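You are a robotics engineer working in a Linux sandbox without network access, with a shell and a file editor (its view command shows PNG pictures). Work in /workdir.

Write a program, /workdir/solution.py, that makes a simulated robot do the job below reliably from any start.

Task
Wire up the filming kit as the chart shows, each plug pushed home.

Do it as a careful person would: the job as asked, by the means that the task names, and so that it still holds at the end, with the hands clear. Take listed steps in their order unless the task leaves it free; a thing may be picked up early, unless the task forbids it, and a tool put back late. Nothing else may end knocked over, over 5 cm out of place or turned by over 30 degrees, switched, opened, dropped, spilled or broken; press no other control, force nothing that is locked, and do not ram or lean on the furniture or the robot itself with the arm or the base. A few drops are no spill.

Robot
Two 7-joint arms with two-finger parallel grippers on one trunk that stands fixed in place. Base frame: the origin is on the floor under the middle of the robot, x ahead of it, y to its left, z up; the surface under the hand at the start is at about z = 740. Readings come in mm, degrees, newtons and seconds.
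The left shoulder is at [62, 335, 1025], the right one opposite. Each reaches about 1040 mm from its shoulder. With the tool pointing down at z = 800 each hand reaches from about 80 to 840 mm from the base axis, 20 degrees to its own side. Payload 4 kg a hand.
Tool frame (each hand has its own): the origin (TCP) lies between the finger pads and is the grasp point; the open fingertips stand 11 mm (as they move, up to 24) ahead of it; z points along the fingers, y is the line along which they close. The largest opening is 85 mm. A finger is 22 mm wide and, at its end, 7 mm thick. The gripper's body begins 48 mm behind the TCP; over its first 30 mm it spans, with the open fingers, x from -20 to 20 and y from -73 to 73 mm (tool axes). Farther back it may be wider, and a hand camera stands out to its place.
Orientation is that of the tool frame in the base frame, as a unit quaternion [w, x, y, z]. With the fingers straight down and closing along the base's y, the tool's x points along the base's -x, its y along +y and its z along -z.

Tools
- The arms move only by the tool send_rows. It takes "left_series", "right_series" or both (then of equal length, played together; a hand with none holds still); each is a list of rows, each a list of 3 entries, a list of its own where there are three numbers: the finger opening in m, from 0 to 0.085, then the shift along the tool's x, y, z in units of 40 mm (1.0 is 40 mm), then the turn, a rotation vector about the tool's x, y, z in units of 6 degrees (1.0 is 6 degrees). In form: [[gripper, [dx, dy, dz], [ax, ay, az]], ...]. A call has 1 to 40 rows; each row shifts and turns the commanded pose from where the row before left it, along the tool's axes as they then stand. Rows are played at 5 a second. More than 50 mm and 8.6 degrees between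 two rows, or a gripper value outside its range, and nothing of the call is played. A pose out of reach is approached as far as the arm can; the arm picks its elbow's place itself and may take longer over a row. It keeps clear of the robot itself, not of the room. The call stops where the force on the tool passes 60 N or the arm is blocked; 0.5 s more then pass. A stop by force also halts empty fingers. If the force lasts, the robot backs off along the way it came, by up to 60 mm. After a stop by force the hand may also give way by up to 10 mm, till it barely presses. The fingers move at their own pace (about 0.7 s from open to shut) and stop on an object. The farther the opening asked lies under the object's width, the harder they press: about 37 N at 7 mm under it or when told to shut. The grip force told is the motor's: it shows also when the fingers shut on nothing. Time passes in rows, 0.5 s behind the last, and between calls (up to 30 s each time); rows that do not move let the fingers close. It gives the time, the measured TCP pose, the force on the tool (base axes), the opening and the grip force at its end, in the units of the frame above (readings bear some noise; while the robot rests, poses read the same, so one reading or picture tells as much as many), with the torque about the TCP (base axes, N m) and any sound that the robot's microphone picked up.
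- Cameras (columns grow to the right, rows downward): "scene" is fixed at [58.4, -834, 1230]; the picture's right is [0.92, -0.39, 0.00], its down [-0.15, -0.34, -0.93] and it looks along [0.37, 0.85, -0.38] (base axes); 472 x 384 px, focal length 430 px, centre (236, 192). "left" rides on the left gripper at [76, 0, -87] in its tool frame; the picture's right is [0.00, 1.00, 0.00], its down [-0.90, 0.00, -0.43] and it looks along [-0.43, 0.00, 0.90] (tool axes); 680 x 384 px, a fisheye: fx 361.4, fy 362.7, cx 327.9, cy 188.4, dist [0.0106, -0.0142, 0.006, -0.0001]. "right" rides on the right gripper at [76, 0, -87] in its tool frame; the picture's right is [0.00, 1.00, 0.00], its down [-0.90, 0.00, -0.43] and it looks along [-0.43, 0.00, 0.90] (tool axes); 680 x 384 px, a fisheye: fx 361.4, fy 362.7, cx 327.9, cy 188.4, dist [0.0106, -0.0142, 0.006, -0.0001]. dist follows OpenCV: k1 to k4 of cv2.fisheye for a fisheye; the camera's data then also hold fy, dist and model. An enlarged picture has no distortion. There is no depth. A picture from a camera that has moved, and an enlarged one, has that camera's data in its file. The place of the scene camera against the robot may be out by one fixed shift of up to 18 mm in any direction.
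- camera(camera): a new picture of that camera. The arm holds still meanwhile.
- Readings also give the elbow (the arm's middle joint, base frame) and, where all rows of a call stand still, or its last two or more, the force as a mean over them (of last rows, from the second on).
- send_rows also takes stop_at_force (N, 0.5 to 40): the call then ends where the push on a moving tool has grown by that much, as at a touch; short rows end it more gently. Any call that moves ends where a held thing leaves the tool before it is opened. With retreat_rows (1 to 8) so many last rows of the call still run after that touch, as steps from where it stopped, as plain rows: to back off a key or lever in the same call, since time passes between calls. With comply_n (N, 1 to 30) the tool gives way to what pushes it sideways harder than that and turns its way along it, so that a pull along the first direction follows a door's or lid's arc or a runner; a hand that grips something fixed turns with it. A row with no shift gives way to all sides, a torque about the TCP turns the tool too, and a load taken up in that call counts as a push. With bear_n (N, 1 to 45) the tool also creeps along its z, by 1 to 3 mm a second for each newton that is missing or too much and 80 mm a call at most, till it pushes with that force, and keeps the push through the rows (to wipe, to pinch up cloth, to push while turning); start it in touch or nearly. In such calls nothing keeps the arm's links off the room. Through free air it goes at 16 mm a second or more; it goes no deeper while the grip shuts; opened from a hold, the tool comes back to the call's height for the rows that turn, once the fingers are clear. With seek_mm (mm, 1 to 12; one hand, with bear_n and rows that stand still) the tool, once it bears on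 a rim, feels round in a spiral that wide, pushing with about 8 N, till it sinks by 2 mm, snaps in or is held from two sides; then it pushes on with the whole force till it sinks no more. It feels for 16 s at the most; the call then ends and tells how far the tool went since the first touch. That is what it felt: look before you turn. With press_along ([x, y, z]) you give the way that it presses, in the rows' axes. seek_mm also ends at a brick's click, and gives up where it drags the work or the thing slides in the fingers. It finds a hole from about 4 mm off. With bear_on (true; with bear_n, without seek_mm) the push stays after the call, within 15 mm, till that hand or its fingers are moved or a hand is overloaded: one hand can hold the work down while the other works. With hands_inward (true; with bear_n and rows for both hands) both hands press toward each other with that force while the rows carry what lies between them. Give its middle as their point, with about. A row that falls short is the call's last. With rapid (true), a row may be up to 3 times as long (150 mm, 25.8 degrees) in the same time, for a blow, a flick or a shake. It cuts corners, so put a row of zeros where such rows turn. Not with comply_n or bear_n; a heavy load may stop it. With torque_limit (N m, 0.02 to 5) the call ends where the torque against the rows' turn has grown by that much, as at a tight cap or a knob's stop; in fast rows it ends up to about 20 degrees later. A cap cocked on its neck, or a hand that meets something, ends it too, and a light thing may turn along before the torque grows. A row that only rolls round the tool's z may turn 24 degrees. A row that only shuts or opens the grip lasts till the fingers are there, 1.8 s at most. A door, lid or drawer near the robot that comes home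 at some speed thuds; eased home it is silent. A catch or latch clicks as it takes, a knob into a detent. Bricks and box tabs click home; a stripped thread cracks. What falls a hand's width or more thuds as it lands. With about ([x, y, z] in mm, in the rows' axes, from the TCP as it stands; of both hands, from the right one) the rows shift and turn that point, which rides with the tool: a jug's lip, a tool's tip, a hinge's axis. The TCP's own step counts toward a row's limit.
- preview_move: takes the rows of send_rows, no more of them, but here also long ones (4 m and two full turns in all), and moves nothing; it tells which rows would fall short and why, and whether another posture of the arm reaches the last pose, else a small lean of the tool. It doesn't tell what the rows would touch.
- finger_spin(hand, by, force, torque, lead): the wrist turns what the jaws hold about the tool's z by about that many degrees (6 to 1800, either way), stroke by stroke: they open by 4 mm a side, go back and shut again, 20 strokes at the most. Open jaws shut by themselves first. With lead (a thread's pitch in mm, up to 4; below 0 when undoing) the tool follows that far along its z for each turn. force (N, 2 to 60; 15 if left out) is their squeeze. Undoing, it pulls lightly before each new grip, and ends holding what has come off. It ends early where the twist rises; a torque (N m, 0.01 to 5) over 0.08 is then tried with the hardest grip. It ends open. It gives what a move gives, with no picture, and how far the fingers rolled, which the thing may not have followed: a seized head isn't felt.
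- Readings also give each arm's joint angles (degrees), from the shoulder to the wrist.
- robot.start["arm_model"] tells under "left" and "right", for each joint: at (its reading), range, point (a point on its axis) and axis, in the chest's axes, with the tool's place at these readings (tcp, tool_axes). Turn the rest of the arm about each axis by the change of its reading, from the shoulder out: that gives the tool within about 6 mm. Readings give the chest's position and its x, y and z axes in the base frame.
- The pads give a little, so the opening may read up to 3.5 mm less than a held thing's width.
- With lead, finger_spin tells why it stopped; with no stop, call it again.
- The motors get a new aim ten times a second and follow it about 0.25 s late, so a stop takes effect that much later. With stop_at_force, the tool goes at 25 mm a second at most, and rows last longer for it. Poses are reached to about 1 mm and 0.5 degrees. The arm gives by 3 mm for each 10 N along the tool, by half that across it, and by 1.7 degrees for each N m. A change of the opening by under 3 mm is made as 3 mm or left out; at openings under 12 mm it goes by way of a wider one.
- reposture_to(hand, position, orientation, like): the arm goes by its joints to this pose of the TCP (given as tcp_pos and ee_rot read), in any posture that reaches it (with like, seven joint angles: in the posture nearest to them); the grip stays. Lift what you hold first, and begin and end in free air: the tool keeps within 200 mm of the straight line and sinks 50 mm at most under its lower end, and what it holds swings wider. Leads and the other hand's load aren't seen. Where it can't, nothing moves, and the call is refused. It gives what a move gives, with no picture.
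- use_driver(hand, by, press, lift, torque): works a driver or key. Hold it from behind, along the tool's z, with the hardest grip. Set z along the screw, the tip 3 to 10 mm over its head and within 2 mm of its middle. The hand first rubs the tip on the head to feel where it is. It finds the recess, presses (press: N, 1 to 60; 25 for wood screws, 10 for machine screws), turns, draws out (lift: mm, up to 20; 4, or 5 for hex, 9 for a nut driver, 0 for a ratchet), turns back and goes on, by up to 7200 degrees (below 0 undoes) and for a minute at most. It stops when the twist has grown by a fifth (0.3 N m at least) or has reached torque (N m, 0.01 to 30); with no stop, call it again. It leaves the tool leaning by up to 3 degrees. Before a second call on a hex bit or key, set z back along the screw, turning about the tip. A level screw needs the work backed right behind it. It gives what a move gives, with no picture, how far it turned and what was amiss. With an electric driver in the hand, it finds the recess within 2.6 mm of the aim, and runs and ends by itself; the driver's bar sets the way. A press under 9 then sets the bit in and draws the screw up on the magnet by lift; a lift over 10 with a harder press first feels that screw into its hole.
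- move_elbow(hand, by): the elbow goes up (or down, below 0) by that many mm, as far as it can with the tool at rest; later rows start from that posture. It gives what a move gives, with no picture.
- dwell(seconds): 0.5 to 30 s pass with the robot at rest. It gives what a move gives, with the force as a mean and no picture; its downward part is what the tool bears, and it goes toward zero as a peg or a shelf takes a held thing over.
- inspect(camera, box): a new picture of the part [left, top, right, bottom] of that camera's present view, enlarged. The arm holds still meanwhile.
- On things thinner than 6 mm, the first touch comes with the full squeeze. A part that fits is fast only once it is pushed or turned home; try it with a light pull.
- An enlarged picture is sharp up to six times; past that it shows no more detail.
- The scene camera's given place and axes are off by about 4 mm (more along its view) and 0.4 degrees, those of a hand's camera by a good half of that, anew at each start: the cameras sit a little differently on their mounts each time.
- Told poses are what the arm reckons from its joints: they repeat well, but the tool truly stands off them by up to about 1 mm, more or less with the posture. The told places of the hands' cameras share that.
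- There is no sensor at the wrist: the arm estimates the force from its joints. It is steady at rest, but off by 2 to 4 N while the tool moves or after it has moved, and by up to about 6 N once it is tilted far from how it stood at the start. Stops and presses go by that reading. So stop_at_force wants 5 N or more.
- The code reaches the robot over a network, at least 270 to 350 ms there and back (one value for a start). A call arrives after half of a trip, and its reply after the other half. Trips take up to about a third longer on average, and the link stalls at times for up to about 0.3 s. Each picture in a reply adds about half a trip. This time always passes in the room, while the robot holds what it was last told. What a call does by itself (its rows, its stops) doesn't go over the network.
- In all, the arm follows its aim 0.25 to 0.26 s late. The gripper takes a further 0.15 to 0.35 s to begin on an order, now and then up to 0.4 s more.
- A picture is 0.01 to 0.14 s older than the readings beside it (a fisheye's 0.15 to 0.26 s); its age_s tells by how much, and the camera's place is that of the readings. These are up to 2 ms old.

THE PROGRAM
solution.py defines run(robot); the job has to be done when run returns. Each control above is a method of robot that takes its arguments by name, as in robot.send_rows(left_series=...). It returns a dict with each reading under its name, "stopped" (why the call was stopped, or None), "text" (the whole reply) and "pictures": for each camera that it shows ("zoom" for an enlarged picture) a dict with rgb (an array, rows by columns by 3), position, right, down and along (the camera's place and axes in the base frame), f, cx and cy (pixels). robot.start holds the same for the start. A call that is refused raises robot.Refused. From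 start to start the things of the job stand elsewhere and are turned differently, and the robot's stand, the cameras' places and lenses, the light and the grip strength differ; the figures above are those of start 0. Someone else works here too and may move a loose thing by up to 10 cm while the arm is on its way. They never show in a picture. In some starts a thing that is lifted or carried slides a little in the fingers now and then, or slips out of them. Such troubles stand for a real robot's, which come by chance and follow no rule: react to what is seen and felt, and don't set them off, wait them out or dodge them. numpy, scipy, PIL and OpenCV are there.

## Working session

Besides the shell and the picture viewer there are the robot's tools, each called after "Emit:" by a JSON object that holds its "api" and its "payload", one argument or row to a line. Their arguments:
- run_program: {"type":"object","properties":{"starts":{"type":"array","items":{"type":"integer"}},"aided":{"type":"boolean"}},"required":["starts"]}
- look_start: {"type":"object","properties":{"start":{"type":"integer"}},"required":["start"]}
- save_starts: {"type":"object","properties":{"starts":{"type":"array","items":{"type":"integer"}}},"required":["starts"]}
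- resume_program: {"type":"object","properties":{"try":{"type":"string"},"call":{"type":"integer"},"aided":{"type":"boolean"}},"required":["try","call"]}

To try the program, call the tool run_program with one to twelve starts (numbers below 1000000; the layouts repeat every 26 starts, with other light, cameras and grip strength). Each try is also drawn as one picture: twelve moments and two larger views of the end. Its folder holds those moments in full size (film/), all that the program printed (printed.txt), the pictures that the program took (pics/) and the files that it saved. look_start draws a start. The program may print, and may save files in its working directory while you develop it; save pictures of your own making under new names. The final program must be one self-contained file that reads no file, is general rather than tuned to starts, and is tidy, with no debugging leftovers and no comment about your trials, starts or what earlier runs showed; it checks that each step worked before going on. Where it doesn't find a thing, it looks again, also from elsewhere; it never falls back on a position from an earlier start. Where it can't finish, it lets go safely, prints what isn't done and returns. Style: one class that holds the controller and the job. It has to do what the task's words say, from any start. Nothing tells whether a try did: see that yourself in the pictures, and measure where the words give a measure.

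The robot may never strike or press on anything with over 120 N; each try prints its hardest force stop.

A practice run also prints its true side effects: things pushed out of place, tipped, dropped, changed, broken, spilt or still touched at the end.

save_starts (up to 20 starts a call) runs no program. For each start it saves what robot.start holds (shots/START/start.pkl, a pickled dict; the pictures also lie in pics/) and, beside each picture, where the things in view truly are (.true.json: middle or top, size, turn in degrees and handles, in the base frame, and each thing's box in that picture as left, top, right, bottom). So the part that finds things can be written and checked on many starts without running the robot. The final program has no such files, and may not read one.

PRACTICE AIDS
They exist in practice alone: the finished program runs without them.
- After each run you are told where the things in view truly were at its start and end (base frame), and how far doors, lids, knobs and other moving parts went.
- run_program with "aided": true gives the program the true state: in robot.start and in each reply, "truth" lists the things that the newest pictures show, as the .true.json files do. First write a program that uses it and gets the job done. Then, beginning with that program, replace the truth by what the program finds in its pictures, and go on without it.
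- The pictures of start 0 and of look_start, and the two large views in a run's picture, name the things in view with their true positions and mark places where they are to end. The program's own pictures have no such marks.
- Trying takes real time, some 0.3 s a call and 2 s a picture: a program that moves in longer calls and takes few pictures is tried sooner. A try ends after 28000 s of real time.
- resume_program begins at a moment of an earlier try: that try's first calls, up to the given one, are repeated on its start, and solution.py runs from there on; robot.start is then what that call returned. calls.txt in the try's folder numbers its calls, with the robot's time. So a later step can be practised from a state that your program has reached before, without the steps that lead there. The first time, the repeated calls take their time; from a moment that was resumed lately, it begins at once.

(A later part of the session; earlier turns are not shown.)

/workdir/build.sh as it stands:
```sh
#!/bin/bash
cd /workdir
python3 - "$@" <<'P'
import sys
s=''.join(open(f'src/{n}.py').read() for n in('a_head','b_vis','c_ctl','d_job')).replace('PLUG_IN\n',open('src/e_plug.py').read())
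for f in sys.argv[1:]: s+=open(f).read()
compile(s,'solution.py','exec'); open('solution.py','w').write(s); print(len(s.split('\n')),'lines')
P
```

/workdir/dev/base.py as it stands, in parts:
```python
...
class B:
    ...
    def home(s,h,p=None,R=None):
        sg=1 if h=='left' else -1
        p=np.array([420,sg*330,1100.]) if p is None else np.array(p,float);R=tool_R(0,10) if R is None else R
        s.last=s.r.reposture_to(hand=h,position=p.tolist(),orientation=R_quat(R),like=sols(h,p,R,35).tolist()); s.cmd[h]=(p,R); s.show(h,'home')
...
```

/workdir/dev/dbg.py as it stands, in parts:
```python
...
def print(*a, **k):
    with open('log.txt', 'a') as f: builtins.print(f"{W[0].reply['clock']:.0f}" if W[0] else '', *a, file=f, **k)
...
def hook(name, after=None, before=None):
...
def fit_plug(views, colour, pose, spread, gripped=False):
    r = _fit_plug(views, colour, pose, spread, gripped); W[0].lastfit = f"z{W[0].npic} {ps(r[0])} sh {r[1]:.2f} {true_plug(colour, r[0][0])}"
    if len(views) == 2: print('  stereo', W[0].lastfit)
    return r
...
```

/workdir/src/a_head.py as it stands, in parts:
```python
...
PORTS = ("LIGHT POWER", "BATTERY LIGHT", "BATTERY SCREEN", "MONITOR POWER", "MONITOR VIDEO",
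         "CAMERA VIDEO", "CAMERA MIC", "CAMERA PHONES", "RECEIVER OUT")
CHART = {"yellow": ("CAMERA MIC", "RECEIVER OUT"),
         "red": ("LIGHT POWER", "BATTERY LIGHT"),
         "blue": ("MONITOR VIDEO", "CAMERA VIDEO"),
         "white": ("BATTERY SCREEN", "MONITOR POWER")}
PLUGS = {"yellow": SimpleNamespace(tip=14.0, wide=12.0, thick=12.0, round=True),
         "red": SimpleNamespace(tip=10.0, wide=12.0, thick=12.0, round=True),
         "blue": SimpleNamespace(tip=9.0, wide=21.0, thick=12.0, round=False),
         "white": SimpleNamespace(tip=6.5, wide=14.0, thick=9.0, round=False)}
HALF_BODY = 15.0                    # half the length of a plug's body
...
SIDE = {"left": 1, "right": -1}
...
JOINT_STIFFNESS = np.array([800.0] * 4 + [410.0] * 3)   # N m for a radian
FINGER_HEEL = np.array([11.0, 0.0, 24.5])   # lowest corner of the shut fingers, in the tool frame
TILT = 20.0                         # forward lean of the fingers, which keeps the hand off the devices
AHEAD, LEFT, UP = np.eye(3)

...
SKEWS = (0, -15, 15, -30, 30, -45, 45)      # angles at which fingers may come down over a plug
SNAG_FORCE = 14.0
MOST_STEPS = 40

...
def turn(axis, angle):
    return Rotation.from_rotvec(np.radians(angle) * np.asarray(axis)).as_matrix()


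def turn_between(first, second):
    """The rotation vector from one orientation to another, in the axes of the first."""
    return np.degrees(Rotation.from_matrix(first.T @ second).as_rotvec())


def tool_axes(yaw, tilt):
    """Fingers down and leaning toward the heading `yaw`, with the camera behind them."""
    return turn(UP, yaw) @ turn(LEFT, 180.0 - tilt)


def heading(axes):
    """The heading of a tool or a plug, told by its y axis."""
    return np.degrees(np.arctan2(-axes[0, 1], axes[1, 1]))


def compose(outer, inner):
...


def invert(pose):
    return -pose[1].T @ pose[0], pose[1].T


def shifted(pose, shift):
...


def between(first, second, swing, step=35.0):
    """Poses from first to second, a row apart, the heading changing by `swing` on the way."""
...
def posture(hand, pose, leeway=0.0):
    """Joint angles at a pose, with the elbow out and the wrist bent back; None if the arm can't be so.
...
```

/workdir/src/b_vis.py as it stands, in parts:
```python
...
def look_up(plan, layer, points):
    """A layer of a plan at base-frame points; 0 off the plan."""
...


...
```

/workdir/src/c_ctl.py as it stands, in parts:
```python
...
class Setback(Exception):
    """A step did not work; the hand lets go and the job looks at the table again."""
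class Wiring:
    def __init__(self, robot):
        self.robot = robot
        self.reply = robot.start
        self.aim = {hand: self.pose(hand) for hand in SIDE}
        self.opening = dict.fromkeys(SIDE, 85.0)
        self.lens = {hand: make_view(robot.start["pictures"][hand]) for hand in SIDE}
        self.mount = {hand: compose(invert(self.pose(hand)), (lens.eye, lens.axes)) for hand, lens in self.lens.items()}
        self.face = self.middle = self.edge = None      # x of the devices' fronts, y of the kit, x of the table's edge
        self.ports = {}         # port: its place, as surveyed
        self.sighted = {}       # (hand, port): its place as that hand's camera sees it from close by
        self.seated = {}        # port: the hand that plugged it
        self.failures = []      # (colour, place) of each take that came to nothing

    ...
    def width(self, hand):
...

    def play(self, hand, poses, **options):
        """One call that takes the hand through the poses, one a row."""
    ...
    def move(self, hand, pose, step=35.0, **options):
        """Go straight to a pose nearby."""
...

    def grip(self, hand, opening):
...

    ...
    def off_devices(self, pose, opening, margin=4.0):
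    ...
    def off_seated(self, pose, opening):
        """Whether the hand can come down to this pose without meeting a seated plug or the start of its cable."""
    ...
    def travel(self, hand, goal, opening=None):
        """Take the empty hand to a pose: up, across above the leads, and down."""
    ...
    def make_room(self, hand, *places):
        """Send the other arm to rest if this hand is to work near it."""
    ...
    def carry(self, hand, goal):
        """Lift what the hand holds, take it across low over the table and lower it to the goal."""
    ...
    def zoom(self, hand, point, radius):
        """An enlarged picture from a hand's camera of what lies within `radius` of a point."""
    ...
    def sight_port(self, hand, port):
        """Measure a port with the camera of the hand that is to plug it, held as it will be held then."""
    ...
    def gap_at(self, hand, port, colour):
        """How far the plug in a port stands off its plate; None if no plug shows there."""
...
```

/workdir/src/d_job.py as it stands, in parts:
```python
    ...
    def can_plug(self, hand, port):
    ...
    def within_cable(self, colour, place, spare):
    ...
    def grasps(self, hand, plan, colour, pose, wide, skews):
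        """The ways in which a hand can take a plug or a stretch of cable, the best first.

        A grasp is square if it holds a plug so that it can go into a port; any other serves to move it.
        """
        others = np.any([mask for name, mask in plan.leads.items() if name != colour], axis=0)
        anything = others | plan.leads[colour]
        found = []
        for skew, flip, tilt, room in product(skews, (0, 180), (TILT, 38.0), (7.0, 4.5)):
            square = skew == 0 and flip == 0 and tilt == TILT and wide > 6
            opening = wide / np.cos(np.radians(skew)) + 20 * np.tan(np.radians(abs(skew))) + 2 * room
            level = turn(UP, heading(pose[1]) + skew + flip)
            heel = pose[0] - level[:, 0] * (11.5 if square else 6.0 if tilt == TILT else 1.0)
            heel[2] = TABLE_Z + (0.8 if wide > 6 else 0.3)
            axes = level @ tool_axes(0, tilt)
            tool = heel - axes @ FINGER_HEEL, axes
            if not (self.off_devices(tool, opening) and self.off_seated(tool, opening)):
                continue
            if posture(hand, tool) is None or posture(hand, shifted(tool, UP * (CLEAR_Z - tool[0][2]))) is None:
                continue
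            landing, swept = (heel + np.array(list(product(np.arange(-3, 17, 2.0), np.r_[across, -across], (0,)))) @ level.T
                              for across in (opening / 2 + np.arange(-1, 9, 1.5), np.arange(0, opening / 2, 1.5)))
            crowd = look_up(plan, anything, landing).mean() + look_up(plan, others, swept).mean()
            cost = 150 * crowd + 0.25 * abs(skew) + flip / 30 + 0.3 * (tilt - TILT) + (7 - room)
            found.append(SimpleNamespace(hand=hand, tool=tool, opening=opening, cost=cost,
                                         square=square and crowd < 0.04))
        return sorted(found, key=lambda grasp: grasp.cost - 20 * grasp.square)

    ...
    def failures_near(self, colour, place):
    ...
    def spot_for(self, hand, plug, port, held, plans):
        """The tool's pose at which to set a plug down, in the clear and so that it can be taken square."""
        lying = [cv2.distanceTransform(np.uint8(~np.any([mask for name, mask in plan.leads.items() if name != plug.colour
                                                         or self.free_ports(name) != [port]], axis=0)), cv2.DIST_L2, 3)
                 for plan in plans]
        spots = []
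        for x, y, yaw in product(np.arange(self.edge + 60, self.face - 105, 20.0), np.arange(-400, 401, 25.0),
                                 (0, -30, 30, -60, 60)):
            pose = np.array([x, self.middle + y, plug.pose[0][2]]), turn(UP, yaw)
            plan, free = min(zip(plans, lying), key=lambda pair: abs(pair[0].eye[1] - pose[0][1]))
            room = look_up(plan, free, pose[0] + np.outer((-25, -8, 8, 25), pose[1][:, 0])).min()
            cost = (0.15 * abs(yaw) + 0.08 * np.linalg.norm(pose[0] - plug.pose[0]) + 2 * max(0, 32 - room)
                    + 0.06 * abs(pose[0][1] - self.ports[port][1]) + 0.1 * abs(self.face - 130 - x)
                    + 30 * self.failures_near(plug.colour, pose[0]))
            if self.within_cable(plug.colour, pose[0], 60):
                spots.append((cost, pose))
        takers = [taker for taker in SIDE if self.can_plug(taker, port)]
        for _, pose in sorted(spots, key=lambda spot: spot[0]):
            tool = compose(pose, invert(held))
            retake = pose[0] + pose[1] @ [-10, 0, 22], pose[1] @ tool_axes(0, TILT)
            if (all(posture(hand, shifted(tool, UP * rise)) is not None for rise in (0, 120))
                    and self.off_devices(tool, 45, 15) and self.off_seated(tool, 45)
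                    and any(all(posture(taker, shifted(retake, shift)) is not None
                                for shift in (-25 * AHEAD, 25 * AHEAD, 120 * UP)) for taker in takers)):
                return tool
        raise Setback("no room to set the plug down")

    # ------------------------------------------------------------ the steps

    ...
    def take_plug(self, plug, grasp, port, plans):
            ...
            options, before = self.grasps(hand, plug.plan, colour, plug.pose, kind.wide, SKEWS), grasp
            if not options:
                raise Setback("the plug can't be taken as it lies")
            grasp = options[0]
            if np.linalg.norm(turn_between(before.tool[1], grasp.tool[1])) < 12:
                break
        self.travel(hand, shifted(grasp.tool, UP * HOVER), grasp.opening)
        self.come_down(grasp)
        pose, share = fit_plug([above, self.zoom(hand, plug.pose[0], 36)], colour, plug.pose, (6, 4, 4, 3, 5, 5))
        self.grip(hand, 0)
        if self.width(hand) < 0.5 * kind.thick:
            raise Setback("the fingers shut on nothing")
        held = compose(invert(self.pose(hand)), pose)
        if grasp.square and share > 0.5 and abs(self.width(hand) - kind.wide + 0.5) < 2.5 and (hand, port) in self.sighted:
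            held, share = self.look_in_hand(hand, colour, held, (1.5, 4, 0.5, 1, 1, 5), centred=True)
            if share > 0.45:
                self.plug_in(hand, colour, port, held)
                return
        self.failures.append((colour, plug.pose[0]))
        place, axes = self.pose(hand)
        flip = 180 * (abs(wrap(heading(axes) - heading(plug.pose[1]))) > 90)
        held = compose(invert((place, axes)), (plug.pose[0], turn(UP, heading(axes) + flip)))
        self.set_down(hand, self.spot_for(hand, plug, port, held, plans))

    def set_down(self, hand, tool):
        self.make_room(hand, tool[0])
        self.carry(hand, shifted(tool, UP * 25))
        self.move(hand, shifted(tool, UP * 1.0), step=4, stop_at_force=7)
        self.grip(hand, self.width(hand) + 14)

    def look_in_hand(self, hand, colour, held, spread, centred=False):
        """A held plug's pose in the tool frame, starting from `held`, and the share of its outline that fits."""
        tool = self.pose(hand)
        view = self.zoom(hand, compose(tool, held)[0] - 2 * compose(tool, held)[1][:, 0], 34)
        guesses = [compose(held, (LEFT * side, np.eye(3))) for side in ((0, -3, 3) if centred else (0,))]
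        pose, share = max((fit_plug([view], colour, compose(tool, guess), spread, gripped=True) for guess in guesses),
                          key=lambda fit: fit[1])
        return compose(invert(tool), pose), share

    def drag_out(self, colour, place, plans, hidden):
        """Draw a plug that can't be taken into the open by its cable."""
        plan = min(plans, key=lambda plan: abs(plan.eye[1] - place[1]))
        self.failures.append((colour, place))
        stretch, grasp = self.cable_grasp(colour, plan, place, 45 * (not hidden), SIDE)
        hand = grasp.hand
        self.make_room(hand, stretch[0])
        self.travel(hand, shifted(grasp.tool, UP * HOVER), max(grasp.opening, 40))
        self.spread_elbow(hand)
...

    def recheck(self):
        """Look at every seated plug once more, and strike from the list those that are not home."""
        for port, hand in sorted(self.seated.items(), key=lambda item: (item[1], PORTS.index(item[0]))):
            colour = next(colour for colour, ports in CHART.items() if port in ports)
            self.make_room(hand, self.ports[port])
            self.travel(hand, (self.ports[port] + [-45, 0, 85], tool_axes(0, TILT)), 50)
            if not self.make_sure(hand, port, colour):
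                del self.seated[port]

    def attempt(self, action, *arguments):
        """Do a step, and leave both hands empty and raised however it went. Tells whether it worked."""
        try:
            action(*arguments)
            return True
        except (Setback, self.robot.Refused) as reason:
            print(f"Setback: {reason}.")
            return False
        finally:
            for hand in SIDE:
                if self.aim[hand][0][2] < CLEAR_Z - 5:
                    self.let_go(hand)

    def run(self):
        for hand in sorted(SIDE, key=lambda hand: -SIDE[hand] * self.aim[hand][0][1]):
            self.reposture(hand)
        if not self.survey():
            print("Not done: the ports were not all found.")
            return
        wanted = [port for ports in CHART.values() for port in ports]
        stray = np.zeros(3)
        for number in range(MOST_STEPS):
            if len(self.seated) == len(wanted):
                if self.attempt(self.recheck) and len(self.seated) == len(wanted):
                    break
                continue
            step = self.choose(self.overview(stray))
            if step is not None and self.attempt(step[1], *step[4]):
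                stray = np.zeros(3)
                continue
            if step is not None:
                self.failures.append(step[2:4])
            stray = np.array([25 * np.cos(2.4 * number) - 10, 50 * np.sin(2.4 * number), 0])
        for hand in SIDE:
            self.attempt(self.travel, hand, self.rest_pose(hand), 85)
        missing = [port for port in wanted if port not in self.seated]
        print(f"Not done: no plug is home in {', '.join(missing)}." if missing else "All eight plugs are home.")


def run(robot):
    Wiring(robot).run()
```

```bash
cd /workdir; for s in 11 15 17 7; do echo "== $s"; grep -v " push " runs/011_start$s/log.txt | cut -c1-230; done
```

```text
== 11
15   reposture right [ 419.6 -300.1 1220. ] 39
27   reposture left [ 419.9  300.2 1129.6] 39
33 survey True 599.501158761807 -20.695760842878364
38 STEP z4 (-45, 'take_plug', 'yellow', array([529., -55., 746.])) edge 302.0
38   take right head 75 score 1.00 CAMERA MIC
48   port z6 [ 598.7 -189.4  790.5] [-0.8  0.7  0.5]
52   swivel 62 62
52   close z7 [528.8 -63.  749.2] [75.6 -0.8 -0.2] sh 0.96 T[530.5 -60.9 746. ] 75 90
61   down yaw 76 open 26 cost 0 sq True [ 0.2 -0.2 -0.5]  [ -18.   69.  -68.  101. -108.  -46.   -1.] 61
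61   stereo z8 [529.  -61.5 747.3] [75.7 -0.5  1.3] sh 0.80 T[530.5 -60.9 746. ] 75 90
63   inhand z9 w 12.0 [-3.7  0.8 22.9] d [-0.   0.1 -0.1] [-0.2 -0.2  0.1] sh 0.81 [528.9 -61.5 747.2] T[530.5 -60.9 746. ] 75 90
73   inhand z10 w 12.0 [-4.   0.7 23.3] d [ 0.5 -0.  -0.3] [ 0.1 -1.   0. ] sh 0.76 [ 545.  -189.3  790.2] T[ 546. -190.  789.] 0 89
77    give [-11.7   1.5  -4.2] [-0.1  1.5  0.2] [-0.  -0.1 -0.3] [ -11.   48.  -50.  109. -105.  -44.  -83.]
107   gap CAMERA MIC 2.46 z11 T[ 584. -191.  790.] 1 90
116 STEP z13 (-4, 'take_plug', 'blue', array([523.,  82., 746.])) edge 302.0
116   take left head -105 score 0.88 MONITOR VIDEO
125   swivel 72 72
125   close z14 [523.9  84.  745.9] [-110.7    0.8   -0.1] sh 0.99 T[521.8  84.5 746. ] -111 90
133   swivel 26 40
133   close z15 [519.6  86.6 745.4] [-110.9   -0.8   -0.1] sh 0.85 T[521.8  84.5 746. ] -111 90
139   swivel 77 77
139   close z16 [523.6  83.8 745.7] [-110.7    1.1   -0.1] sh 0.99 T[521.8  84.5 746. ] -111 90
151   down yaw 69 open 35 cost 6 sq False [ 0.2  0.2 -0.3]  [  16.   62.  -45.   83. -119.  -73. -148.] 40
151   stereo z17 [523.6  84.1 746.1] [-110.6    1.6    0.3] sh 0.57 T[521.8  84.5 746. ] -111 90
154   set_down w 20.8 [445.1 -18.7 767.5] -150
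181 STEP z19 (3, 'drag_out', 'yellow', array([578., -85., 746.])) edge 302.0
187   swivel 70 70
196   down yaw 75 open 18 cost 0 sq False [0.  0.7 0. ]  [ -40.   73.  -75.  107. -107.  -52.   14.] 68
197   set_down w 2.0 [ 365.9 -315.1  767.1] 75
222 STEP z22 (3, 'drag_out', 'yellow', array([ 524., -191.,  746.])) edge 302.0
229   swivel 54 54
237   down yaw 56 open 18 cost 0 sq False [ 0.8  0.  -0.1]  [ -37.   60.  -62.  118. -101.  -34.  -16.] 50
238   set_down w 2.8 [ 439.8 -261.5  767.1] 56
260 Not done: no plug is home in RECEIVER OUT, LIGHT POWER, BATTERY LIGHT, MONITOR VIDEO, CAMERA VIDEO, BATTERY SCREEN, MONITOR POWER.
== 15
15   reposture left [ 420.3  299.6 1130.1] 38
29   reposture right [ 420.4 -299.9 1130.2] 39
34 survey True 550.7303736631309 75.77351523534938
39 STEP z4 (-5, 'take_plug', 'blue', array([483., 128., 746.])) edge 254.0
39   take left head -82 score 1.00 MONITOR VIDEO
48   swivel 60 60
48   close z5 [483.4 126.2 743.5] [-87.    0.5   0.3] sh 0.96 T[481.  129.5 746. ] -87 90
56   down yaw -57 open 50 cost 8 sq False [ 0.5 -0.1 -0.8]  [-23.  62. -64. 118. -92. -39. -36.] 53
56   stereo z6 [483.1 127.3 745.1] [-86.5   1.4   0.6] sh 0.76 T[481.  129.5 746. ] -87 90
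58   set_down w 20.9 [ 370.3 -124.1  767.7] 0
88 STEP z8 (16, 'take_plug', 'yellow', array([399.,  26., 746.])) edge 254.0
88   take right head 105 score 1.00 CAMERA MIC
98   port z10 [551.3 -92.6 788. ] [ 0.6  0.  -2. ]
103   swivel 67 67
103   close z11 [401.2  29.6 746.4] [105.4   0.5  -0.1] sh 1.00 T[399.5  29.1 746. ] 105 90
111   down yaw 105 open 26 cost 0 sq True [-0.2  0.3 -0.8]  [  -5.   72.  -73.  105. -109.  -50.   14.] 66
111   stereo z12 [400.9  30.7 744.8] [105.3  -0.2   0.3] sh 0.79 T[399.5  29.1 746. ] 105 90
113   inhand z13 w 11.5 [-2.  -1.7 24.6] d [-0.3 -1.8 -0. ] [ 0.6 -0.1  0.1] sh 0.88 [402.7  30.9 744.8] T[401.6  30.1 746. ] 106 90
124   inhand z14 w 11.9 [-1.9 -2.4 24.1] d [-0.2 -0.7  0.5] [ 0.  -0.4 -0.1] sh 0.94 [495.8 -93.2 788. ] T[496. -91. 789.] 0 90
127    give [-12.5   2.7  -3.7] [-0.   1.4  0.5] [-0.   0.3  0.1] [   5.   46.  -46.  109. -106.  -46.  -97.]
165   gap CAMERA MIC 0.74 z15 T[535. -90. 790.] 0 90
173 STEP z17 (27, 'take_plug', 'yellow', array([457.,  36., 746.])) edge 253.5
173   take right head 90 score 1.00 RECEIVER OUT
181   swivel 59 59
181   close z18 [459.   38.1 745.7] [89.7  0.3 -0. ] sh 1.00 T[457.  39. 746.] 90 90
189   down yaw 75 open 32 cost 4 sq False [-0.  -0.1 -0.2]  [  -1.   66.  -65.  104. -102.  -43.  -23.] 57
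189   stereo z19 [459.3  39.6 743.5] [90.6 -3.2 -0.5] sh 0.88 T[457.  39. 746.] 90 90
191   set_down w 11.5 [429.8   0.9 768.9] 0
210 STEP z21 (33, 'take_plug', 'yellow', array([441.,  17., 746.])) edge 253.5
210   take right head 68 score 0.99 RECEIVER OUT
220   port z23 [ 551.3 -252.7  788.3] [ 0.6  1.1 -1.7]
224   swivel 55 55
224   close z24 [442.7  20.  745.7] [68.3  0.4  0. ] sh 1.00 T[440.3  21.1 746. ] 68 90
231   down yaw 68 open 26 cost 0 sq True [ 0.6 -0.3  0.2]  [ -2.  62. -63. 111. -96. -40. -37.] 53
231   stereo z25 [442.9  20.7 744.7] [68.3 -0.9  0.3] sh 0.73 T[440.3  21.1 746. ] 68 90
233   inhand z26 w 11.9 [-2.  -1.9 25.7] d [ 0.4 -2.5 -0. ] [1.4 0.4 0. ] sh 0.89 [445.4  20.1 744.6] T[443.3  20.1 746. ] 69 90
249   inhand z27 w 11.9 [-1.9 -2.  25.6] d [-0.2 -0.1  0.1] [-0.4 -0.3  0.1] sh 0.87 [ 496.8 -253.   788.6] T[ 497. -251.  790.] 0 90
253    give [-11.4   0.6  -3.7] [0.  1.4 0.1] [ 0.  -0.1 -0.3] [-22.  43. -52. 122. -97. -39. -90.]
276   gap RECEIVER OUT 1.54 z28 T[ 535. -250.  790.] 0 90
283 Not done: no plug is home in LIGHT POWER, BATTERY LIGHT, MONITOR VIDEO, CAMERA VIDEO, BATTERY SCREEN, MONITOR POWER.
== 17
14   reposture left [ 420.1  300.1 1219.8] 39
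30   reposture right [ 419.7 -299.8 1129.4] 39
35 survey True 545.8884793852756 75.72177765598651
40 STEP z4 (-2, 'take_plug', 'blue', array([471., 197., 746.])) edge 249.0
40   take left head -98 score 1.00 CAMERA VIDEO
50   swivel 72 72
50   close z5 [471.8 200.7 744. ] [-95.4   1.1   0.2] sh 0.98 T[474.  200.5 746. ] -95 90
57   down yaw -80 open 41 cost 4 sq False [ 0.3 -0.4  0.1]  [ -40.   73.  -77.  116. -104.  -51.   10.] 69
57   stereo z6 [471.5 202.  746.1] [-94.8   3.1   2.5] sh 0.80 T[474.  200.5 746. ] -95 90
59   set_down w 21.1 [425.2 151.1 767.9] 0
81 STEP z8 (11, 'drag_out', 'yellow', array([509.,  29., 746.])) edge 248.5
90   swivel 66 66
98   down yaw 90 open 18 cost 0 sq False [-0.4 -0.1  0.2]  [ -11.   70.  -71.  106. -106.  -47.    2.] 64
99   set_down w 2.9 [363.5 -45.  767.1] 90
122 STEP z11 (14, 'take_plug', 'yellow', array([508.,  29., 746.])) edge 248.5
122   take right head 82 score 0.95 RECEIVER OUT
131   swivel 36 36
131   close z12 [506.8  21.3 748.8] [83.4  0.8 -0.2] sh 0.98 T[510.8  26.  746. ] 84 90
138   down yaw 38 open 51 cost 17 sq False [ 0.3 -0.  -0.2]  [   5.   60.  -49.  120.  -45.  -43. -114.] 41
138   stereo z13 [508.8  23.1 746.4] [84.8 -0.7  1. ] sh 0.74 T[510.8  26.  746. ] 84 90
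140   set_down w 12.0 [425.3 -80.7 767.7] 60
165 STEP z15 (15, 'take_plug', 'yellow', array([434., -61., 746.])) edge 249.0
165   take right head 75 score 1.00 RECEIVER OUT
175   port z17 [ 546.5 -251.9  791. ] [0.6 0.5 1. ]
180   swivel -26 -39
180   close z18 [436.  -65.1 748.4] [73.2 -0.4 -0. ] sh 0.98 T[435.4 -60.9 746. ] 73 90
188   down yaw 73 open 26 cost 0 sq True [ 0.2  0.1 -0.6]  [ 62.  52.  57. 122. -88.  56. -54.] -41
188   stereo z19 [436.3 -63.7 746.6] [73.1 -2.4  1.3] sh 0.80 T[435.4 -60.9 746. ] 73 90
191   inhand z20 w 12.0 [-3.2 -0.9 23.7] d [ 0.6 -1.1 -0.3] [0.4 0.6 0. ] sh 0.94 [437.5 -63.5 746.3] T[437.4 -61.9 746. ] 73 90
203   inhand z21 w 12.0 [-3.6 -1.6 24. ] d [ 0.5 -0.8 -0.1] [ 0.2 -0.8  0. ] sh 0.92 [ 492.6 -252.5  790.7] T[ 494. -251.  791.] 0 88
207    give [-11.4   1.   -3.8] [0.1 1.5 0.2] [-0.  -0.2  0.3] [  61.   54.   75.  123.  -80.   50. -120.]
238   gap RECEIVER OUT -0.21 z22 T[ 535. -250.  790.] 0 89
245 Not done: no plug is home in CAMERA MIC, LIGHT POWER, BATTERY LIGHT, MONITOR VIDEO, CAMERA VIDEO, BATTERY SCREEN, MONITOR POWER.
== 7
14   reposture right [ 420.1 -299.6 1130. ] 39
28   reposture left [ 420.1  299.6 1129.7] 39
33 survey True 499.5050706360033 -20.655368328935488
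38 STEP z4 (-22, 'take_plug', 'blue', array([420.,  98., 746.])) edge 201.5
38   take left head -90 score 1.00 MONITOR VIDEO
48   port z6 [498.5 -28.8 789.5] [-1.  -0.5 -0.5]
53   swivel 63 63
53   close z7 [421.2  98.1 744.2] [-91.5   1.6   0.1] sh 0.97 T[421.   96.5 746. ] -91 90
61   down yaw -92 open 35 cost 0 sq True [ 0.5 -0.4  0. ]  [ -24.   67.  -71.  118. -105.  -44.    6.] 61
61   stereo z8 [421.2  98.3 744.6] [-91.5   1.9  -0.1] sh 0.94 T[421.   96.5 746. ] -91 90
64   inhand z9 w 20.8 [-0.9 -0.4 25.2] d [ 0.5  0.  -0.1] [-0.1 -1.1  0.1] sh 0.95 [421.2  97.9 744.5] T[422.   96.5 746. ] -91 90
74   inhand z10 w 21.1 [-2.5  1.4 26.3] d [ 1.9  1.8 -0.5] [-0.3 -0.9 -0. ] sh 0.93 [451.9 -27.1 788.4] T[450.5 -28.  790. ] -1 90
78    give [-13.9  -3.6  -3.3] [ 0.1  1.3 -0.7] [0.  0.2 0.2] [  37.   42.  -21.  101. -127.  -38.  -94.]
104   gap MONITOR VIDEO -0.39 z11 T[484.5 -30.  791. ] 0 88
114 STEP z13 (-14, 'take_plug', 'yellow', array([ 446., -180.,  746.])) edge 201.5
114   take right head 98 score 0.97 RECEIVER OUT
121   swivel 13 39
121   close z14 [ 445.7 -180.8  747.3] [98.8 -0.7  0.2] sh 0.97 T[ 446.3 -181.   746. ] 99 90
124   swivel 39 39
124   close z15 [ 445.9 -180.8  747. ] [98.8 -0.8 -0.3] sh 0.97 T[ 446.3 -181.   746. ] 99 90
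131   down yaw -51 open 39 cost 14 sq False [0.  0.3 0.5]  [   4.   53.  -50.  116. -104.  -61. -153.] 39
131   stereo z16 [ 446.5 -181.6  745.6] [98.6 -0.  -3. ] sh 0.96 T[ 446.3 -181.   746. ] 99 90
134   set_down w 12.2 [383.7 100.4 770.6] 120
168 STEP z18 (31, 'take_plug', 'blue', array([322.,  54., 746.])) edge 202.0
168   take left head -82 score 0.90 CAMERA VIDEO
180   port z20 [ 498.8 -138.8  789.4] [-0.7  1.  -0.6]
184   swivel 43 43
184   close z21 [323.   60.1 744.4] [-87.3   1.5   0.1] sh 0.97 T[323.   58.5 746. ] -87 90
192   down yaw -87 open 35 cost 0 sq True [-0.4 -0.3  0.3]  [ -8.  52. -57. 133. -86. -25. -35.] 43
192   stereo z22 [322.9  60.5 745.3] [-87.3   1.6  -0.3] sh 0.95 T[323.   58.5 746. ] -87 90
194   inhand z23 w 20.8 [-1.  -0.  24.8] d [ 0.7  0.1 -0.4] [ 0.4 -0.3  0. ] sh 0.77 [323.   59.9 744.9] T[323.   58.5 746. ] -87 90
209   inhand z24 w 21.1 [-3.7  1.2 26.4] d [ 3.2  1.2 -0.5] [-0.8 -1.8  0. ] sh 1.00 [ 452.7 -137.6  788. ] T[ 451.5 -139.   790. ] -1 91
213    give [-17.5  -5.5  -3.1] [-0.   1.5 -0.9] [-0.  -0.1  0.1] [  36.   56.  -42.   80. -117.  -60.  -99.]
243   gap CAMERA VIDEO -0.07 z25 T[ 484.5 -140.   791. ] 0 88
253 STEP z27 (11, 'drag_out', 'yellow', array([493.,  -8., 746.])) edge 202.0
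263   swivel 27 38
271   down yaw -12 open 18 cost 8 sq False [-0.  -0.6  0.5]  [  16.   52.  -50.  118.  -89.  -48. -116.] 38
273   set_down w 2.6 [288.   21.  767.1] -12
296 Not done: no plug is home in CAMERA MIC, RECEIVER OUT, LIGHT POWER, BATTERY LIGHT, BATTERY SCREEN, MONITOR POWER.
```

```bash
cd /workdir; grep -E " push | give" runs/011_start15/log.txt | head -24 | cut -c1-120;  grep -E " push | give" runs/011_start2/log.txt | head -36 | cut -c1-120; ls runs/ | tail -20
```

```text
127    give [-12.5   2.7  -3.7] [-0.   1.4  0.5] [-0.   0.3  0.1] [   5.   46.  -46.  109. -106.  -46.  -97.]
130    push [-14.   -0.5   1.7] [ 0.3 -0.  -0.2] [ 1.  0. -0.]   
131    push [-12.5  -0.    1.7] [ 0.3 -0.  -0.1] [-2.  1. -0.]   
133    push [-12.    0.1   1.7] [ 0.4 -0.   0. ] [-4.  1.  1.]   
134    push [-11.4   0.1   1.7] [-0.  -0.1  0.2] [-6. -0.  1.]   
136    push [-10.9  -0.2   1.7] [0.2 0.1 0.3] [-9.  1. -0.]   
138    push [-7.8  0.   1.6] [ 0.1 -0.5  0.2] [-9.  2.  0.]   
139    push [-7.4 -0.1  1.5] [-0.  -0.3  0.2] [-13.   1.   2.]   
141    push [-7.   0.1  2. ] [ 0.  -0.   0.1] [-16.   0.   1.]  Py+ 
142    push [-6.4  0.1  1.1] [ 0.1 -0.1  0.2] [-17.   1.   3.]  Pz- 
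144    push [-6.2  0.   0.6] [-0.1 -1.1  0.2] [-16.   1.  -0.]  Pp- 
145    push [-6.2  0.1  1. ] [ 0.1 -0.   0.3] [-15.   3.  -1.]  Py- 
146    push [-6.2  0.1  1.1] [-0.   0.2  0.2] [-15.   2.  -4.]  Pz+ 
148    push [-5.9 -0.1  0.9] [ 0.3 -0.1  1.6] [-15.   0.  -0.]  Pw+ 
149    push [-6.1  0.1  1.1] [0.1 1.6 0.3] [-14.   1.  -1.]  Pp+ 
151    push [-5.7  0.6  0.9] [ 0.2 -0.  -1.3] [-15.   1.  -0.]  Pw- 
152    push [-5.8 -0.1  0.7] [-0.   0.1  0.3] [-16.   2.  -0.]   
154    push [-5.7 -0.1  0.8] [-0.2  0.4  0.4] [-20.   2.  -0.]   
155    push [-5.1  0.1  1. ] [-0.  -0.   0.3] [-22.   1.   0.]   
157    push [-3.9 -0.   1. ] [-0.1  0.2  0.4] [-25.   1.  -1.]   
158    push [-1.8  0.2  1.3] [-0.2  0.1  0.3] [-25.  -0.   0.]  Py+ 
160    push [ 2.2 -0.   1.2] [ 0.1 -0.1  0.1] [-21.   3.  -2.] SNAP  
253    give [-11.4   0.6  -3.7] [0.  1.4 0.1] [ 0.  -0.1 -0.3] [-22.  43. -52. 122. -97. -39. -90.]
255    push [-13.8  -0.1   0.2] [-0.  -0.1 -0.1] [ 0.  0. -0.]   
151    give [-11.7   1.9  -4. ] [0.  1.4 0.3] [-0.  -0.3  0. ] [-15.  51. -55. 110. -99. -46. -86.]
154    push [-13.2  -0.4   0.8] [0.3 0.1 0.1] [-1. -0.  1.]   
156    push [-12.8  -0.4   0.9] [0.3 0.2 0.1] [-2.  1.  1.]   
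157    push [-11.8  -0.4   1.1] [ 0.  -0.1  0.1] [-4.  1. -0.]   
159    push [-11.3  -0.4   1.1] [-0.  -0.1  0.3] [-6.  1.  0.]   
160    push [-8.8 -0.4  1.1] [-0.  -0.1  0.3] [-5.  1. -0.]   
162    push [-8.1 -0.6  1. ] [0.1 0.1 0.3] [-7.  1.  0.]   
164    push [-8.  -0.6  1.1] [0.1 0.1 0.3] [-7.  1.  1.]   
165    push [-7.5 -0.6  1. ] [-0.1 -0.1 -0.1] [-11.   1.  -0.]   
166    push [-6.8 -0.5  1.3] [0.  1.5 0.1] [-14.  -1.  -1.]  Pp+ 
168    push [-6.2 -0.1  1.1] [-0.2  0.3 -1.4] [-16.   0.   1.]  Pw- 
169    push [-6.3 -0.6  0.8] [-0.1 -0.2 -0.2] [-17.  -1.   3.]  Pz- 
171    push [-6.2 -0.6  0.7] [ 0.2 -1.  -0.1] [-16.  -0.   1.]  Pp- 
172    push [-6.1 -0.6  0.9] [-0.1  0.2  0. ] [-15.  -0.  -0.]  Py+ 
174    push [-6.1 -0.7  0.9] [0.1 0.4 0.3] [-15.   2.  -2.]  Pz+ 
175    push [-5.9 -0.6  0.7] [0.3 0.1 1.4] [-16.   1.  -0.]  Pw+ 
176    push [-6.1 -0.5  0.9] [0.2 0.2 0.3] [-14.   4.  -1.]  Py- 
178    push [-5.9 -0.6  1. ] [ 0.3  1.3 -0. ] [-16.   1.   1.]  Pp+ 
179    push [-5.9 -0.6  1. ] [ 0.  -0.1  0.1] [-19.   1.  -0.]   
181    push [-5.9 -0.5  1. ] [0.1 0.2 0.2] [-20.   1.  -0.]   
182    push [-1.8 -0.6  0.9] [-0.1 -0.1 -0.1] [-16.   1.  -5.] SNAP  
236    give [-11.4  -0.5  -4.4] [-0.1  1.5 -0.1] [-0. -0.  0.] [ -40.   50.  -56.  113. -103.  -38.  -63.]
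238    push [-13.2   0.9   0.6] [0.1 0.1 0.2] [ 0. -1. -0.]   
240    push [-11.6   0.3   1. ] [0.1 0.1 0.2] [-0. -1. -1.]   
241    push [-10.5   0.3   1.1] [0.1 0.1 0.2] [-3. -2.  0.]   
243    push [-10.1   0.2   1.1] [0.  0.2 0.2] [-4. -2.  0.]   
244    push [-9.3  0.2  1. ] [-0.3 -0.  -0.3] [-5. -2. -1.]   
246    push [-9.1  0.2  1.1] [-0.1 -0.1 -0.1] [-6. -1. -1.]   
247    push [-7.   0.4  1.1] [-0.1 -0.1 -0.1] [-5. -1. -0.]   
249    push [-6.4  0.3  1. ] [-0.1  0.1 -0.1] [-7. -1.  1.]   
251    push [-5.3  0.3  1. ] [-0.1 -0.1  0.1] [-10.  -0.   0.]   
252    push [-5.4  0.4  1. ] [-0.1  0.1  0.1] [-11.  -0.   1.]   
254    push [-4.7  0.5  1.1] [-0.2  0.1 -0.1] [-14.  -1.   3.]  Pz- 
255    push [-4.5  0.6  1.2] [-0.4  0.3 -0.3] [-14.  -3.   1.]  Py+ 
256    push [-4.1  0.3  0.7] [-0.2 -1.2  0.3] [-14.  -0.   2.]  Pp- 
258    push [-4.2 -0.1  0.6] [-0.1  0.3  1.7] [-14.  -0.   1.]  Pw+ 
008_start2
008_start25
008_start3
008_start6
008_start7
008_start9
009_start15
009_start3
010_start11
010_start17
010_start2
010_start25
010_start4
010_start7
011_start11
011_start15
011_start17
011_start2
011_start3
011_start7
```

```bash
cd /workdir; grep -rhoi -E ".{0,60}heard.{0,100}" runs/*/printed.txt runs/*/log.txt runs/*/calls.txt 2>/dev/null | sort | uniq -c | sort -rn | head; ls runs/011_start7; head -5 runs/011_start7/calls.txt; ls dev
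```

```text
      1 right tool went since the first touch: [15.1, 0.2, -2.0]', 'heard: snap', 'stopped in row 4 (right hand): it sank and bears again, or is held from two sides; the com
calls.txt
film
film.png
log.txt
pics
printed.txt
solution.py
z001.pkl
z001.png
z002.pkl
z002.png
z003.pkl
z003.png
z004.pkl
z004.png
z005.pkl
z005.png
z006.pkl
z006.png
z007.pkl
z007.png
z008.pkl
z008.png
z009.pkl
z009.png
z010.pkl
z010.png
z011.pkl
z011.png
z012.pkl
z012.png
z013.pkl
z013.png
z014.pkl
z014.png
z015.pkl
z015.png
z016.pkl
z016.png
z017.pkl
z017.png
z018.pkl
z018.png
z019.pkl
z019.png
z020.pkl
z020.png
z021.pkl
z021.png
z022.pkl
z022.png
z023.pkl
z023.png
z024.pkl
z024.png
z025.pkl
z025.png
z026.pkl
z026.png
z027.pkl
z027.png
z028.pkl
z028.png
1 14.4 s reposture_to
2 27.9 s reposture_to
3 29.9 s send_rows
4 30.3 s inspect
5 32.7 s send_rows
base.py
dbg.py
ex1.py
ex2.py
ex3.py
ex4.py
ex5.py
fit.py
kin.py
mont.py
mont2.py
mt.py
opt.py
pk.py
pp.py
t1.py
t2.py
t3.py
t4.py
t5.py
t6.py
t7.py
t8.py
vis.py
```

```bash
cd /workdir; grep -rl "heard: snap" runs/*/printed.txt runs/*/log.txt; f=$(grep -rl "heard: snap" runs/*/printed.txt runs/*/log.txt | head -1); grep -B3 -A3 "heard: snap" $f | cut -c1-900; grep -n -i "seek" dev/ex*.py | head
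```

```text
runs/006_start0/printed.txt
111.5 right go [ 451.4 -448.4  813.8] err [ 0.1 -0.4  0.7] [ 0.   0.8 -0.2] F [-0.1, -1.2, 0.4] w 11.9 36.8 [ -52.   34.  -40.  129. -104.  -15.  -52.] []
   T [([462.0, -449.0, 791.0], -88.0, 89), ([462.0, -219.0, 746.0], -31.0, 90)]
114.3 right go [ 459.4 -448.4  813.8] err [-0.4 -0.1  0.8] [-0.1  0.8 -0.2] F [-0.3, -1.8, 1.5] w 11.9 36.9 [ -52.   35.  -41.  128. -106.  -16.  -51.] []
120.2 right go [ 459.4 -448.4  813.8] err [25.8 -1.  -1.1] [ 0.1 12.3  0.1] F [-4.6, -1.2, 3.1] w 11.6 36.7 [ -51.   45.  -52.  112. -126.  -41.  -31.] ['the right tool went since the first touch: [15.1, 0.2, -2.0]', 'heard: snap', 'stopped in row 4 (right hand): it sank and bears again, or is held from two sides; the commanded pose is now the measured one']
   T [([487.0, -450.0, 790.0], -90.0, 90), ([462.0, -220.0, 746.0], -31.0, 90)]
122.8 right go [ 485.2 -449.4  812.7] err [0. 0. 0.] [ 0.2 12.3  0.2] F [-4.7, -1.1, 3.6] w 11.6 36.4 [ -51.   45.  -52.  112. -126.  -41.  -31.] []
124.6 right go [ 485.2 -449.4  812.7] err [0.1 0.  0. ] [ 0.2 12.3  0. ] F [-1.9, -1.2, 0.7] w 27.7 0.0 [ -51.   45.  -52.  112. -126.  -41.  -31.] []
dev/ex4.py:36:        b.go(h,b.cmd[h][0],hold=3,bear_n=40,seek_mm=4,press_along=(R.T@d).tolist())
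dev/ex4.py:51:    insert(b,h,'yellow',*pick(b,h,'yellow',[402,-214]),P(-450),'seek')
dev/ex4.py:56:    insert(b,h,'white',*pick(b,h,'white',[289,108]),P(55),'seek')
```

```bash
cd /workdir; cat > src/e_plug.py <<'E'
    # ------------------------------------------------------------ plugging

    def tool_for(self, hand, port, held, gap):
        """The tool's pose that holds the plug in line with a port, its body `gap` short of the plate."""
        return compose((self.sighted[hand, port] - AHEAD * (HALF_BODY + gap), np.eye(3)), invert(held))

    def off_port(self, hand, port, held):
        """Where the front of the held plug's body is, as seen from the middle of the port's plate."""
        place, axes = compose(self.pose(hand), held)
        return place + axes[:, 0] * HALF_BODY - self.sighted[hand, port]

    def give(self, hand):
        """How far the tool yields, in mm and degrees about the base axes, for each newton that it pushes ahead."""
        model, chest = self.robot.start["arm_model"][hand], np.array(self.robot.start["chest axes"]).T
        spin, shift, axes, points = chest, np.array(self.robot.start["chest position"]), [], []
        for at, now, point, axis in zip(model["at"], self.reply[hand + "_joint angles"], model["point"], model["axis"]):
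            axes.append(spin @ axis)
            points.append(spin @ point + shift)
            spin = spin @ turn(axis, now - at)
            shift = points[-1] - spin @ point
        place, tool = self.pose(hand)
        torques = np.einsum("ij,ij->i", np.cross(place + tool[:, 2] * 23 - points, -AHEAD), axes) / 1000
        yields = np.array(axes) * (torques / JOINT_STIFFNESS)[:, None]
        linear = np.cross(yields, place - points).sum(0) - 0.05 * AHEAD - 0.27 * tool[:, 2] * tool[0, 2]
        return linear, np.degrees(yields.sum(0) + 0.008 * np.cross(tool[:, 2] * 0.023, -AHEAD))

    def line_up(self, hand, port, held, gap):
        """Bring the held plug up to `gap` before a port. Gives the shift of the aim that keeps it in line."""
        self.move(hand, self.tool_for(hand, port, held, gap + 9), step=6)
        trim = np.zeros(3)
        for left in (4, 2, 0):
            self.play(hand, between(self.aim[hand], shifted(self.tool_for(hand, port, held, gap + left), trim), 0, 2))
            trim -= 0.7 * self.off_port(hand, port, held) * [0, 1, 1]
        return trim

    def push(self, hand, port, held, trim, forces):
        """Push the held plug in, with the next of the forces whenever it sticks. Tells whether it snapped home.

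        The aim leads the tool by as much as the arm gives under the force, so the push stays straight.
        """
        linear, angular = self.give(hand)
        gap, forces, snapped = -self.off_port(hand, port, held)[0], list(forces), False
        while forces and gap > -5 and not self.reply["stopped"]:
            place, axes = self.tool_for(hand, port, held, gap)
            pressing = place + trim - linear * forces[0], turn(angular, -forces[0]) @ axes
            self.play(hand, between(self.aim[hand], pressing, 0, 2) + [pressing] * 2)
            self.pushed(hand, port, held, forces[0])
            if snapped:
                break
            snapped = "snap" in self.reply.get("heard", "")
            before, gap = gap, -self.off_port(hand, port, held)[0]
            if before - gap < 0.7 and not snapped:
                forces.pop(0)
        return snapped

    def ease_off(self, hand):
        self.play(hand, between(self.aim[hand], self.pose(hand), 0, 5))

    def leave(self, hand):
        """Let go of a plug that is in its port."""
        self.ease_off(hand)
        self.grip(hand, self.width(hand) + 14)
        self.move(hand, shifted(self.aim[hand], np.array([-8, 0, 40.0])), step=12)

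    def plug_in(self, hand, colour, port, held):
        """Carry a held plug to its port and push it home."""
        kind = PLUGS[colour]
        self.carry(hand, self.tool_for(hand, port, held, kind.tip + 25))
        held = self.check_hold(hand, colour, held)
        if not self.off_devices(self.tool_for(hand, port, held, 2), kind.wide, 0):
            raise Setback("the plug has shifted too far in the fingers")
        for aside in AIMS:
            aimed = compose(held, (np.array([0, *aside]), np.eye(3)))
            trim = self.line_up(hand, port, aimed, kind.tip + 2)
            snapped = self.push(hand, port, aimed, trim, range(3, 16, 3))
            if snapped or self.off_port(hand, port, aimed)[0] > ENTERED - kind.tip:
                break
            self.ease_off(hand)
        else:
            del self.sighted[hand, port]
            raise Setback(f"the plug did not find the opening of {port}")
        snapped = snapped or self.push(hand, port, aimed, trim, GRIP_FORCES)
        self.leave(hand)
        self.make_sure(hand, port, colour, snapped)

    def make_sure(self, hand, port, colour, snapped):
        """See that a plug is home in its port; if it stands out, push it on from behind its body."""
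        self.seated[port] = hand
        for _ in range(3):
            gap = self.gap_at(hand, port, colour)
            if gap is None:
                del self.seated[port]
                raise Setback(f"no {colour} plug shows in {port}")
            if snapped and gap < 3:
                self.home.add(port)
                return
            axes = tool_axes(0, TILT)
            plug = self.sighted[hand, port] - AHEAD * (HALF_BODY + max(gap, 0)), np.eye(3)
            behind = plug[0] - [HALF_BODY + 3, 0, 3] - axes @ FINGER_TOE, axes
            self.travel(hand, shifted(behind, np.array([-4, 0, 30.0])), 22)
            self.move(hand, behind, step=5, stop_at_force=10)
            self.grip(hand, 0)
            self.aim[hand] = self.pose(hand)
            held = compose(invert(behind), plug)
            if self.width(hand) < PLUGS[colour].wide - 2:
                snapped = self.push(hand, port, held, np.zeros(3), SHOULDER_FORCES) or gap < 2
            self.leave(hand)
        raise Setback(f"the {colour} plug does not go home in {port}")
E
python3 - <<'P'
import re
s=open('/workdir/src/a_head.py').read()
s=s.replace('''FINGER_HEEL = np.array([11.0, 0.0, 24.5])   # lowest corner of the shut fingers, in the tool frame
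''','''FINGER_HEEL = np.array([11.0, 0.0, 24.5])   # lowest corner of the shut fingers, in the tool frame
FINGER_TOE = np.array([-11.0, 0.0, 24.5])   # and their foremost
''')
s=s.replace('''SNAG_FORCE = 14.0
''','''AIMS = ((0, 0), (0, 2.5), (0, -2.5), (2.5, 0), (-2.5, 0))   # where a plug feels for the opening, aside and up
ENTERED = 3.0                       # a tip that has sunk this far past the plate is in the opening
GRIP_FORCES = (18, 21, 24, 27)      # pushes that a plug takes by the friction of the pads
SHOULDER_FORCES = range(6, 50, 4)   # and with the fingers behind its body
SNAG_FORCE = 14.0
''')
open('/workdir/src/a_head.py','w').write(s)

s=open('/workdir/src/c_ctl.py').read()
s=s.replace('''        self.seated = {}        # port: the hand that plugged it
''','''        self.seated = {}        # port: the hand that put a plug into it
        self.home = set()       # the ports whose plug is pushed home
''')
open('/workdir/src/c_ctl.py','w').write(s)

s=open('/workdir/src/d_job.py').read()
s=s.replace("square = skew == 0 and flip == 0 and tilt == TILT and wide > 6","square = abs(skew) <= 30 and flip == 0 and tilt == TILT and wide > 6")
old=s[s.index("        pose, share = fit_plug([above, self.zoom(hand, plug.pose[0], 36)]"):s.index("    def set_down(")]
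new='''        pose, share = fit_plug([above, self.zoom(hand, plug.pose[0], 36)], colour, plug.pose, (6, 4, 4, 3, 5, 5))
        self.grip(hand, 0)
        if self.width(hand) < 0.5 * kind.thick:
            raise Setback("the fingers shut on nothing")
        tool = self.pose(hand)
        aligned = abs(self.width(hand) - kind.wide + 0.5) < 2.5
        skew = (heading(tool[1]) - heading(pose[1]) + 90) % 180 - 90
        held = compose(invert(tool), (pose[0], turn(UP, skew * aligned) @ pose[1]))
        if grasp.square and aligned and share > 0.35 and (hand, port) in self.sighted:
            seen, share = self.look_in_hand(hand, colour, held, (1.5 + abs(skew) / 10, 4, 0.5, 1, 1, 5), SHIFTS_ASIDE)
            if share > 0.45 and self.off_devices(self.tool_for(hand, port, seen, 0), kind.wide, 1):
                self.plug_in(hand, colour, port, seen)
                return
        self.failures.append((colour, plug.pose[0]))
        self.set_down(hand, self.spot_for(hand, plug, port, held, plans))

'''
s=s.replace(old,new)
old=s[s.index("    def look_in_hand("):s.index("    def drag_out(")]
new='''    def look_in_hand(self, hand, colour, held, spread, shifts=((0, 0, 0),)):
        """A held plug's pose in the tool frame, and the share of its outline that fits.

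        The fit starts from `held`, moved by each of the shifts: along the plug, aside, and in pitch.
        """
        tool = self.pose(hand)
        view = self.zoom(hand, compose(tool, held)[0] - 2 * compose(tool, held)[1][:, 0], 34)
        guesses = [compose(held, (np.array([along, aside, 0]), turn(LEFT, pitch))) for along, aside, pitch in shifts]
        pose, share = max((fit_plug([view], colour, compose(tool, guess), spread, gripped=True) for guess in guesses),
                          key=lambda fit: fit[1])
        return compose(invert(tool), pose), share

    def check_hold(self, hand, colour, held):
        """The pose of a carried plug in the tool frame; it may have slid on the way."""
        if abs(self.width(hand) - PLUGS[colour].wide + 0.5) < 2.5:
            for spread, shifts in (((1.2, 1, 1.2, 1, 2, 3), ((0, 0, 0),)), ((3, 1, 3, 1, 6, 3), SHIFTS_ALONG)):
                seen, share = self.look_in_hand(hand, colour, held, spread, shifts)
                if share > 0.6:
                    return seen
        raise Setback("the plug does not sit in the fingers as it did")

'''
s=s.replace(old,new)
old=s[s.index("        spots = []\n"):s.index("    # ------------------------------------------------------------ the steps")]
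new='''        anchor, spots = plug.pose[0] - 130 * plug.pose[1][:, 0], []
        for x, y in product(np.arange(self.edge + 60, self.face - 95, 20.0), np.arange(-400, 401, 25.0)):
            place = np.array([x, self.middle + y, plug.pose[0][2]])
            trail = place - anchor
            pose = place, turn(UP, np.degrees(np.arctan2(trail[1], trail[0])))
            plan, free = min(zip(plans, lying), key=lambda pair: abs(pair[0].eye[1] - place[1]))
            room = look_up(plan, free, place + np.outer((-25, -8, 8, 25), pose[1][:, 0])).min()
            cost = (0.1 * np.linalg.norm(place - plug.pose[0]) + 0.3 * max(0, 130 - np.linalg.norm(trail))
                    + 2 * max(0, 28 - room) + 0.03 * abs(place[1] - self.ports[port][1])
                    + 0.05 * abs(self.face - 150 - x) + 30 * self.failures_near(plug.colour, place))
            if self.within_cable(plug.colour, place, 60):
                spots.append((cost, pose))
        takers = [taker for taker in SIDE if self.can_plug(taker, port)]
        for _, pose in sorted(spots, key=lambda spot: spot[0]):
            tool = compose(pose, invert(held))
            retakes = [(pose[0] + pose[1] @ [-10, 0, 22] + shift, pose[1] @ tool_axes(yaw, TILT))
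                       for yaw, shift in product((-15, 15), (-15 * AHEAD, 15 * AHEAD, 120 * UP))]
            if (all(posture(hand, shifted(tool, UP * rise)) is not None for rise in (0, 120))
                    and all(self.off_devices(grasp, 45) and self.off_seated(grasp, 45) for grasp in [tool, *retakes])
                    and any(all(posture(taker, retake) is not None for retake in retakes) for taker in takers)):
                return tool
        raise Setback("no room to set the plug down")

'''
s=s.replace(old,new)
old=s[s.index("    def recheck("):s.index("    def attempt(")]
new='''    def recheck(self, port):
        """Look at a plug in its port once more, and push it on if it is not home."""
        hand, colour = self.seated[port], next(colour for colour, ports in CHART.items() if port in ports)
        snapped = port in self.home
        self.home.discard(port)
        self.make_room(hand, self.ports[port])
        self.sight_port(hand, port)
        self.travel(hand, (self.ports[port] + [-45, 0, 65], tool_axes(0, TILT)), 50)
        self.make_sure(hand, port, colour, snapped)

'''
s=s.replace(old,new)
s=s.replace('''                if self.attempt(self.recheck) and len(self.seated) == len(wanted):
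                    break
''','''                if all([self.attempt(self.recheck, port) for port in PORTS if port in self.seated]):
                    break
''')
s=s.replace("missing = [port for port in wanted if port not in self.seated]","missing = [port for port in wanted if port not in self.home]")
open('/workdir/src/d_job.py','w').write(s)

s=open('/workdir/src/a_head.py').read()
s=s.replace('''AIMS = (''','''SHIFTS_ASIDE = ((0, 0, 0), (0, -3, 0), (0, 3, 0))
SHIFTS_ALONG = tuple(product((0, -4, 4, -8, 8), (0,), (0, -12, 12)))
AIMS = (''')
open('/workdir/src/a_head.py','w').write(s)

s=open('/workdir/dev/dbg.py').read()
s=s.replace("def run(robot):",'''def pushed(s, h, port, held, f):
    p = compose(s.pose(h), held)
    print('   push', s.off_port(h, port, held).round(1), turn_between(np.eye(3), p[1]).round(1), (np.array(s.reply[h + '_ft_force']) - s.f0).round(0), 'SNAP' * ('heard' in s.reply['text']), repr(s.reply.get('heard', '')), f, s.reply['stopped'] or '')
Wiring.pushed = pushed
hook('line_up', lambda s, r, h, p, held, gap: (setattr(s, 'f0', np.array(s.reply[h + '_ft_force'])), print('   lined', s.off_port(h, p, held), r)))
def run(robot):''')
open('/workdir/dev/dbg.py','w').write(s)
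P
echo "MOST_STEPS=4; GRIP_FORCES=()" > dev/opt.py; sed -i 's/snapped = "snap" in self.reply.get("heard", "")/snapped = "heard: snap" in self.reply["text"]/' src/e_plug.py; ./build.sh dev/dbg.py dev/opt.py
```

```text
1162 lines
```

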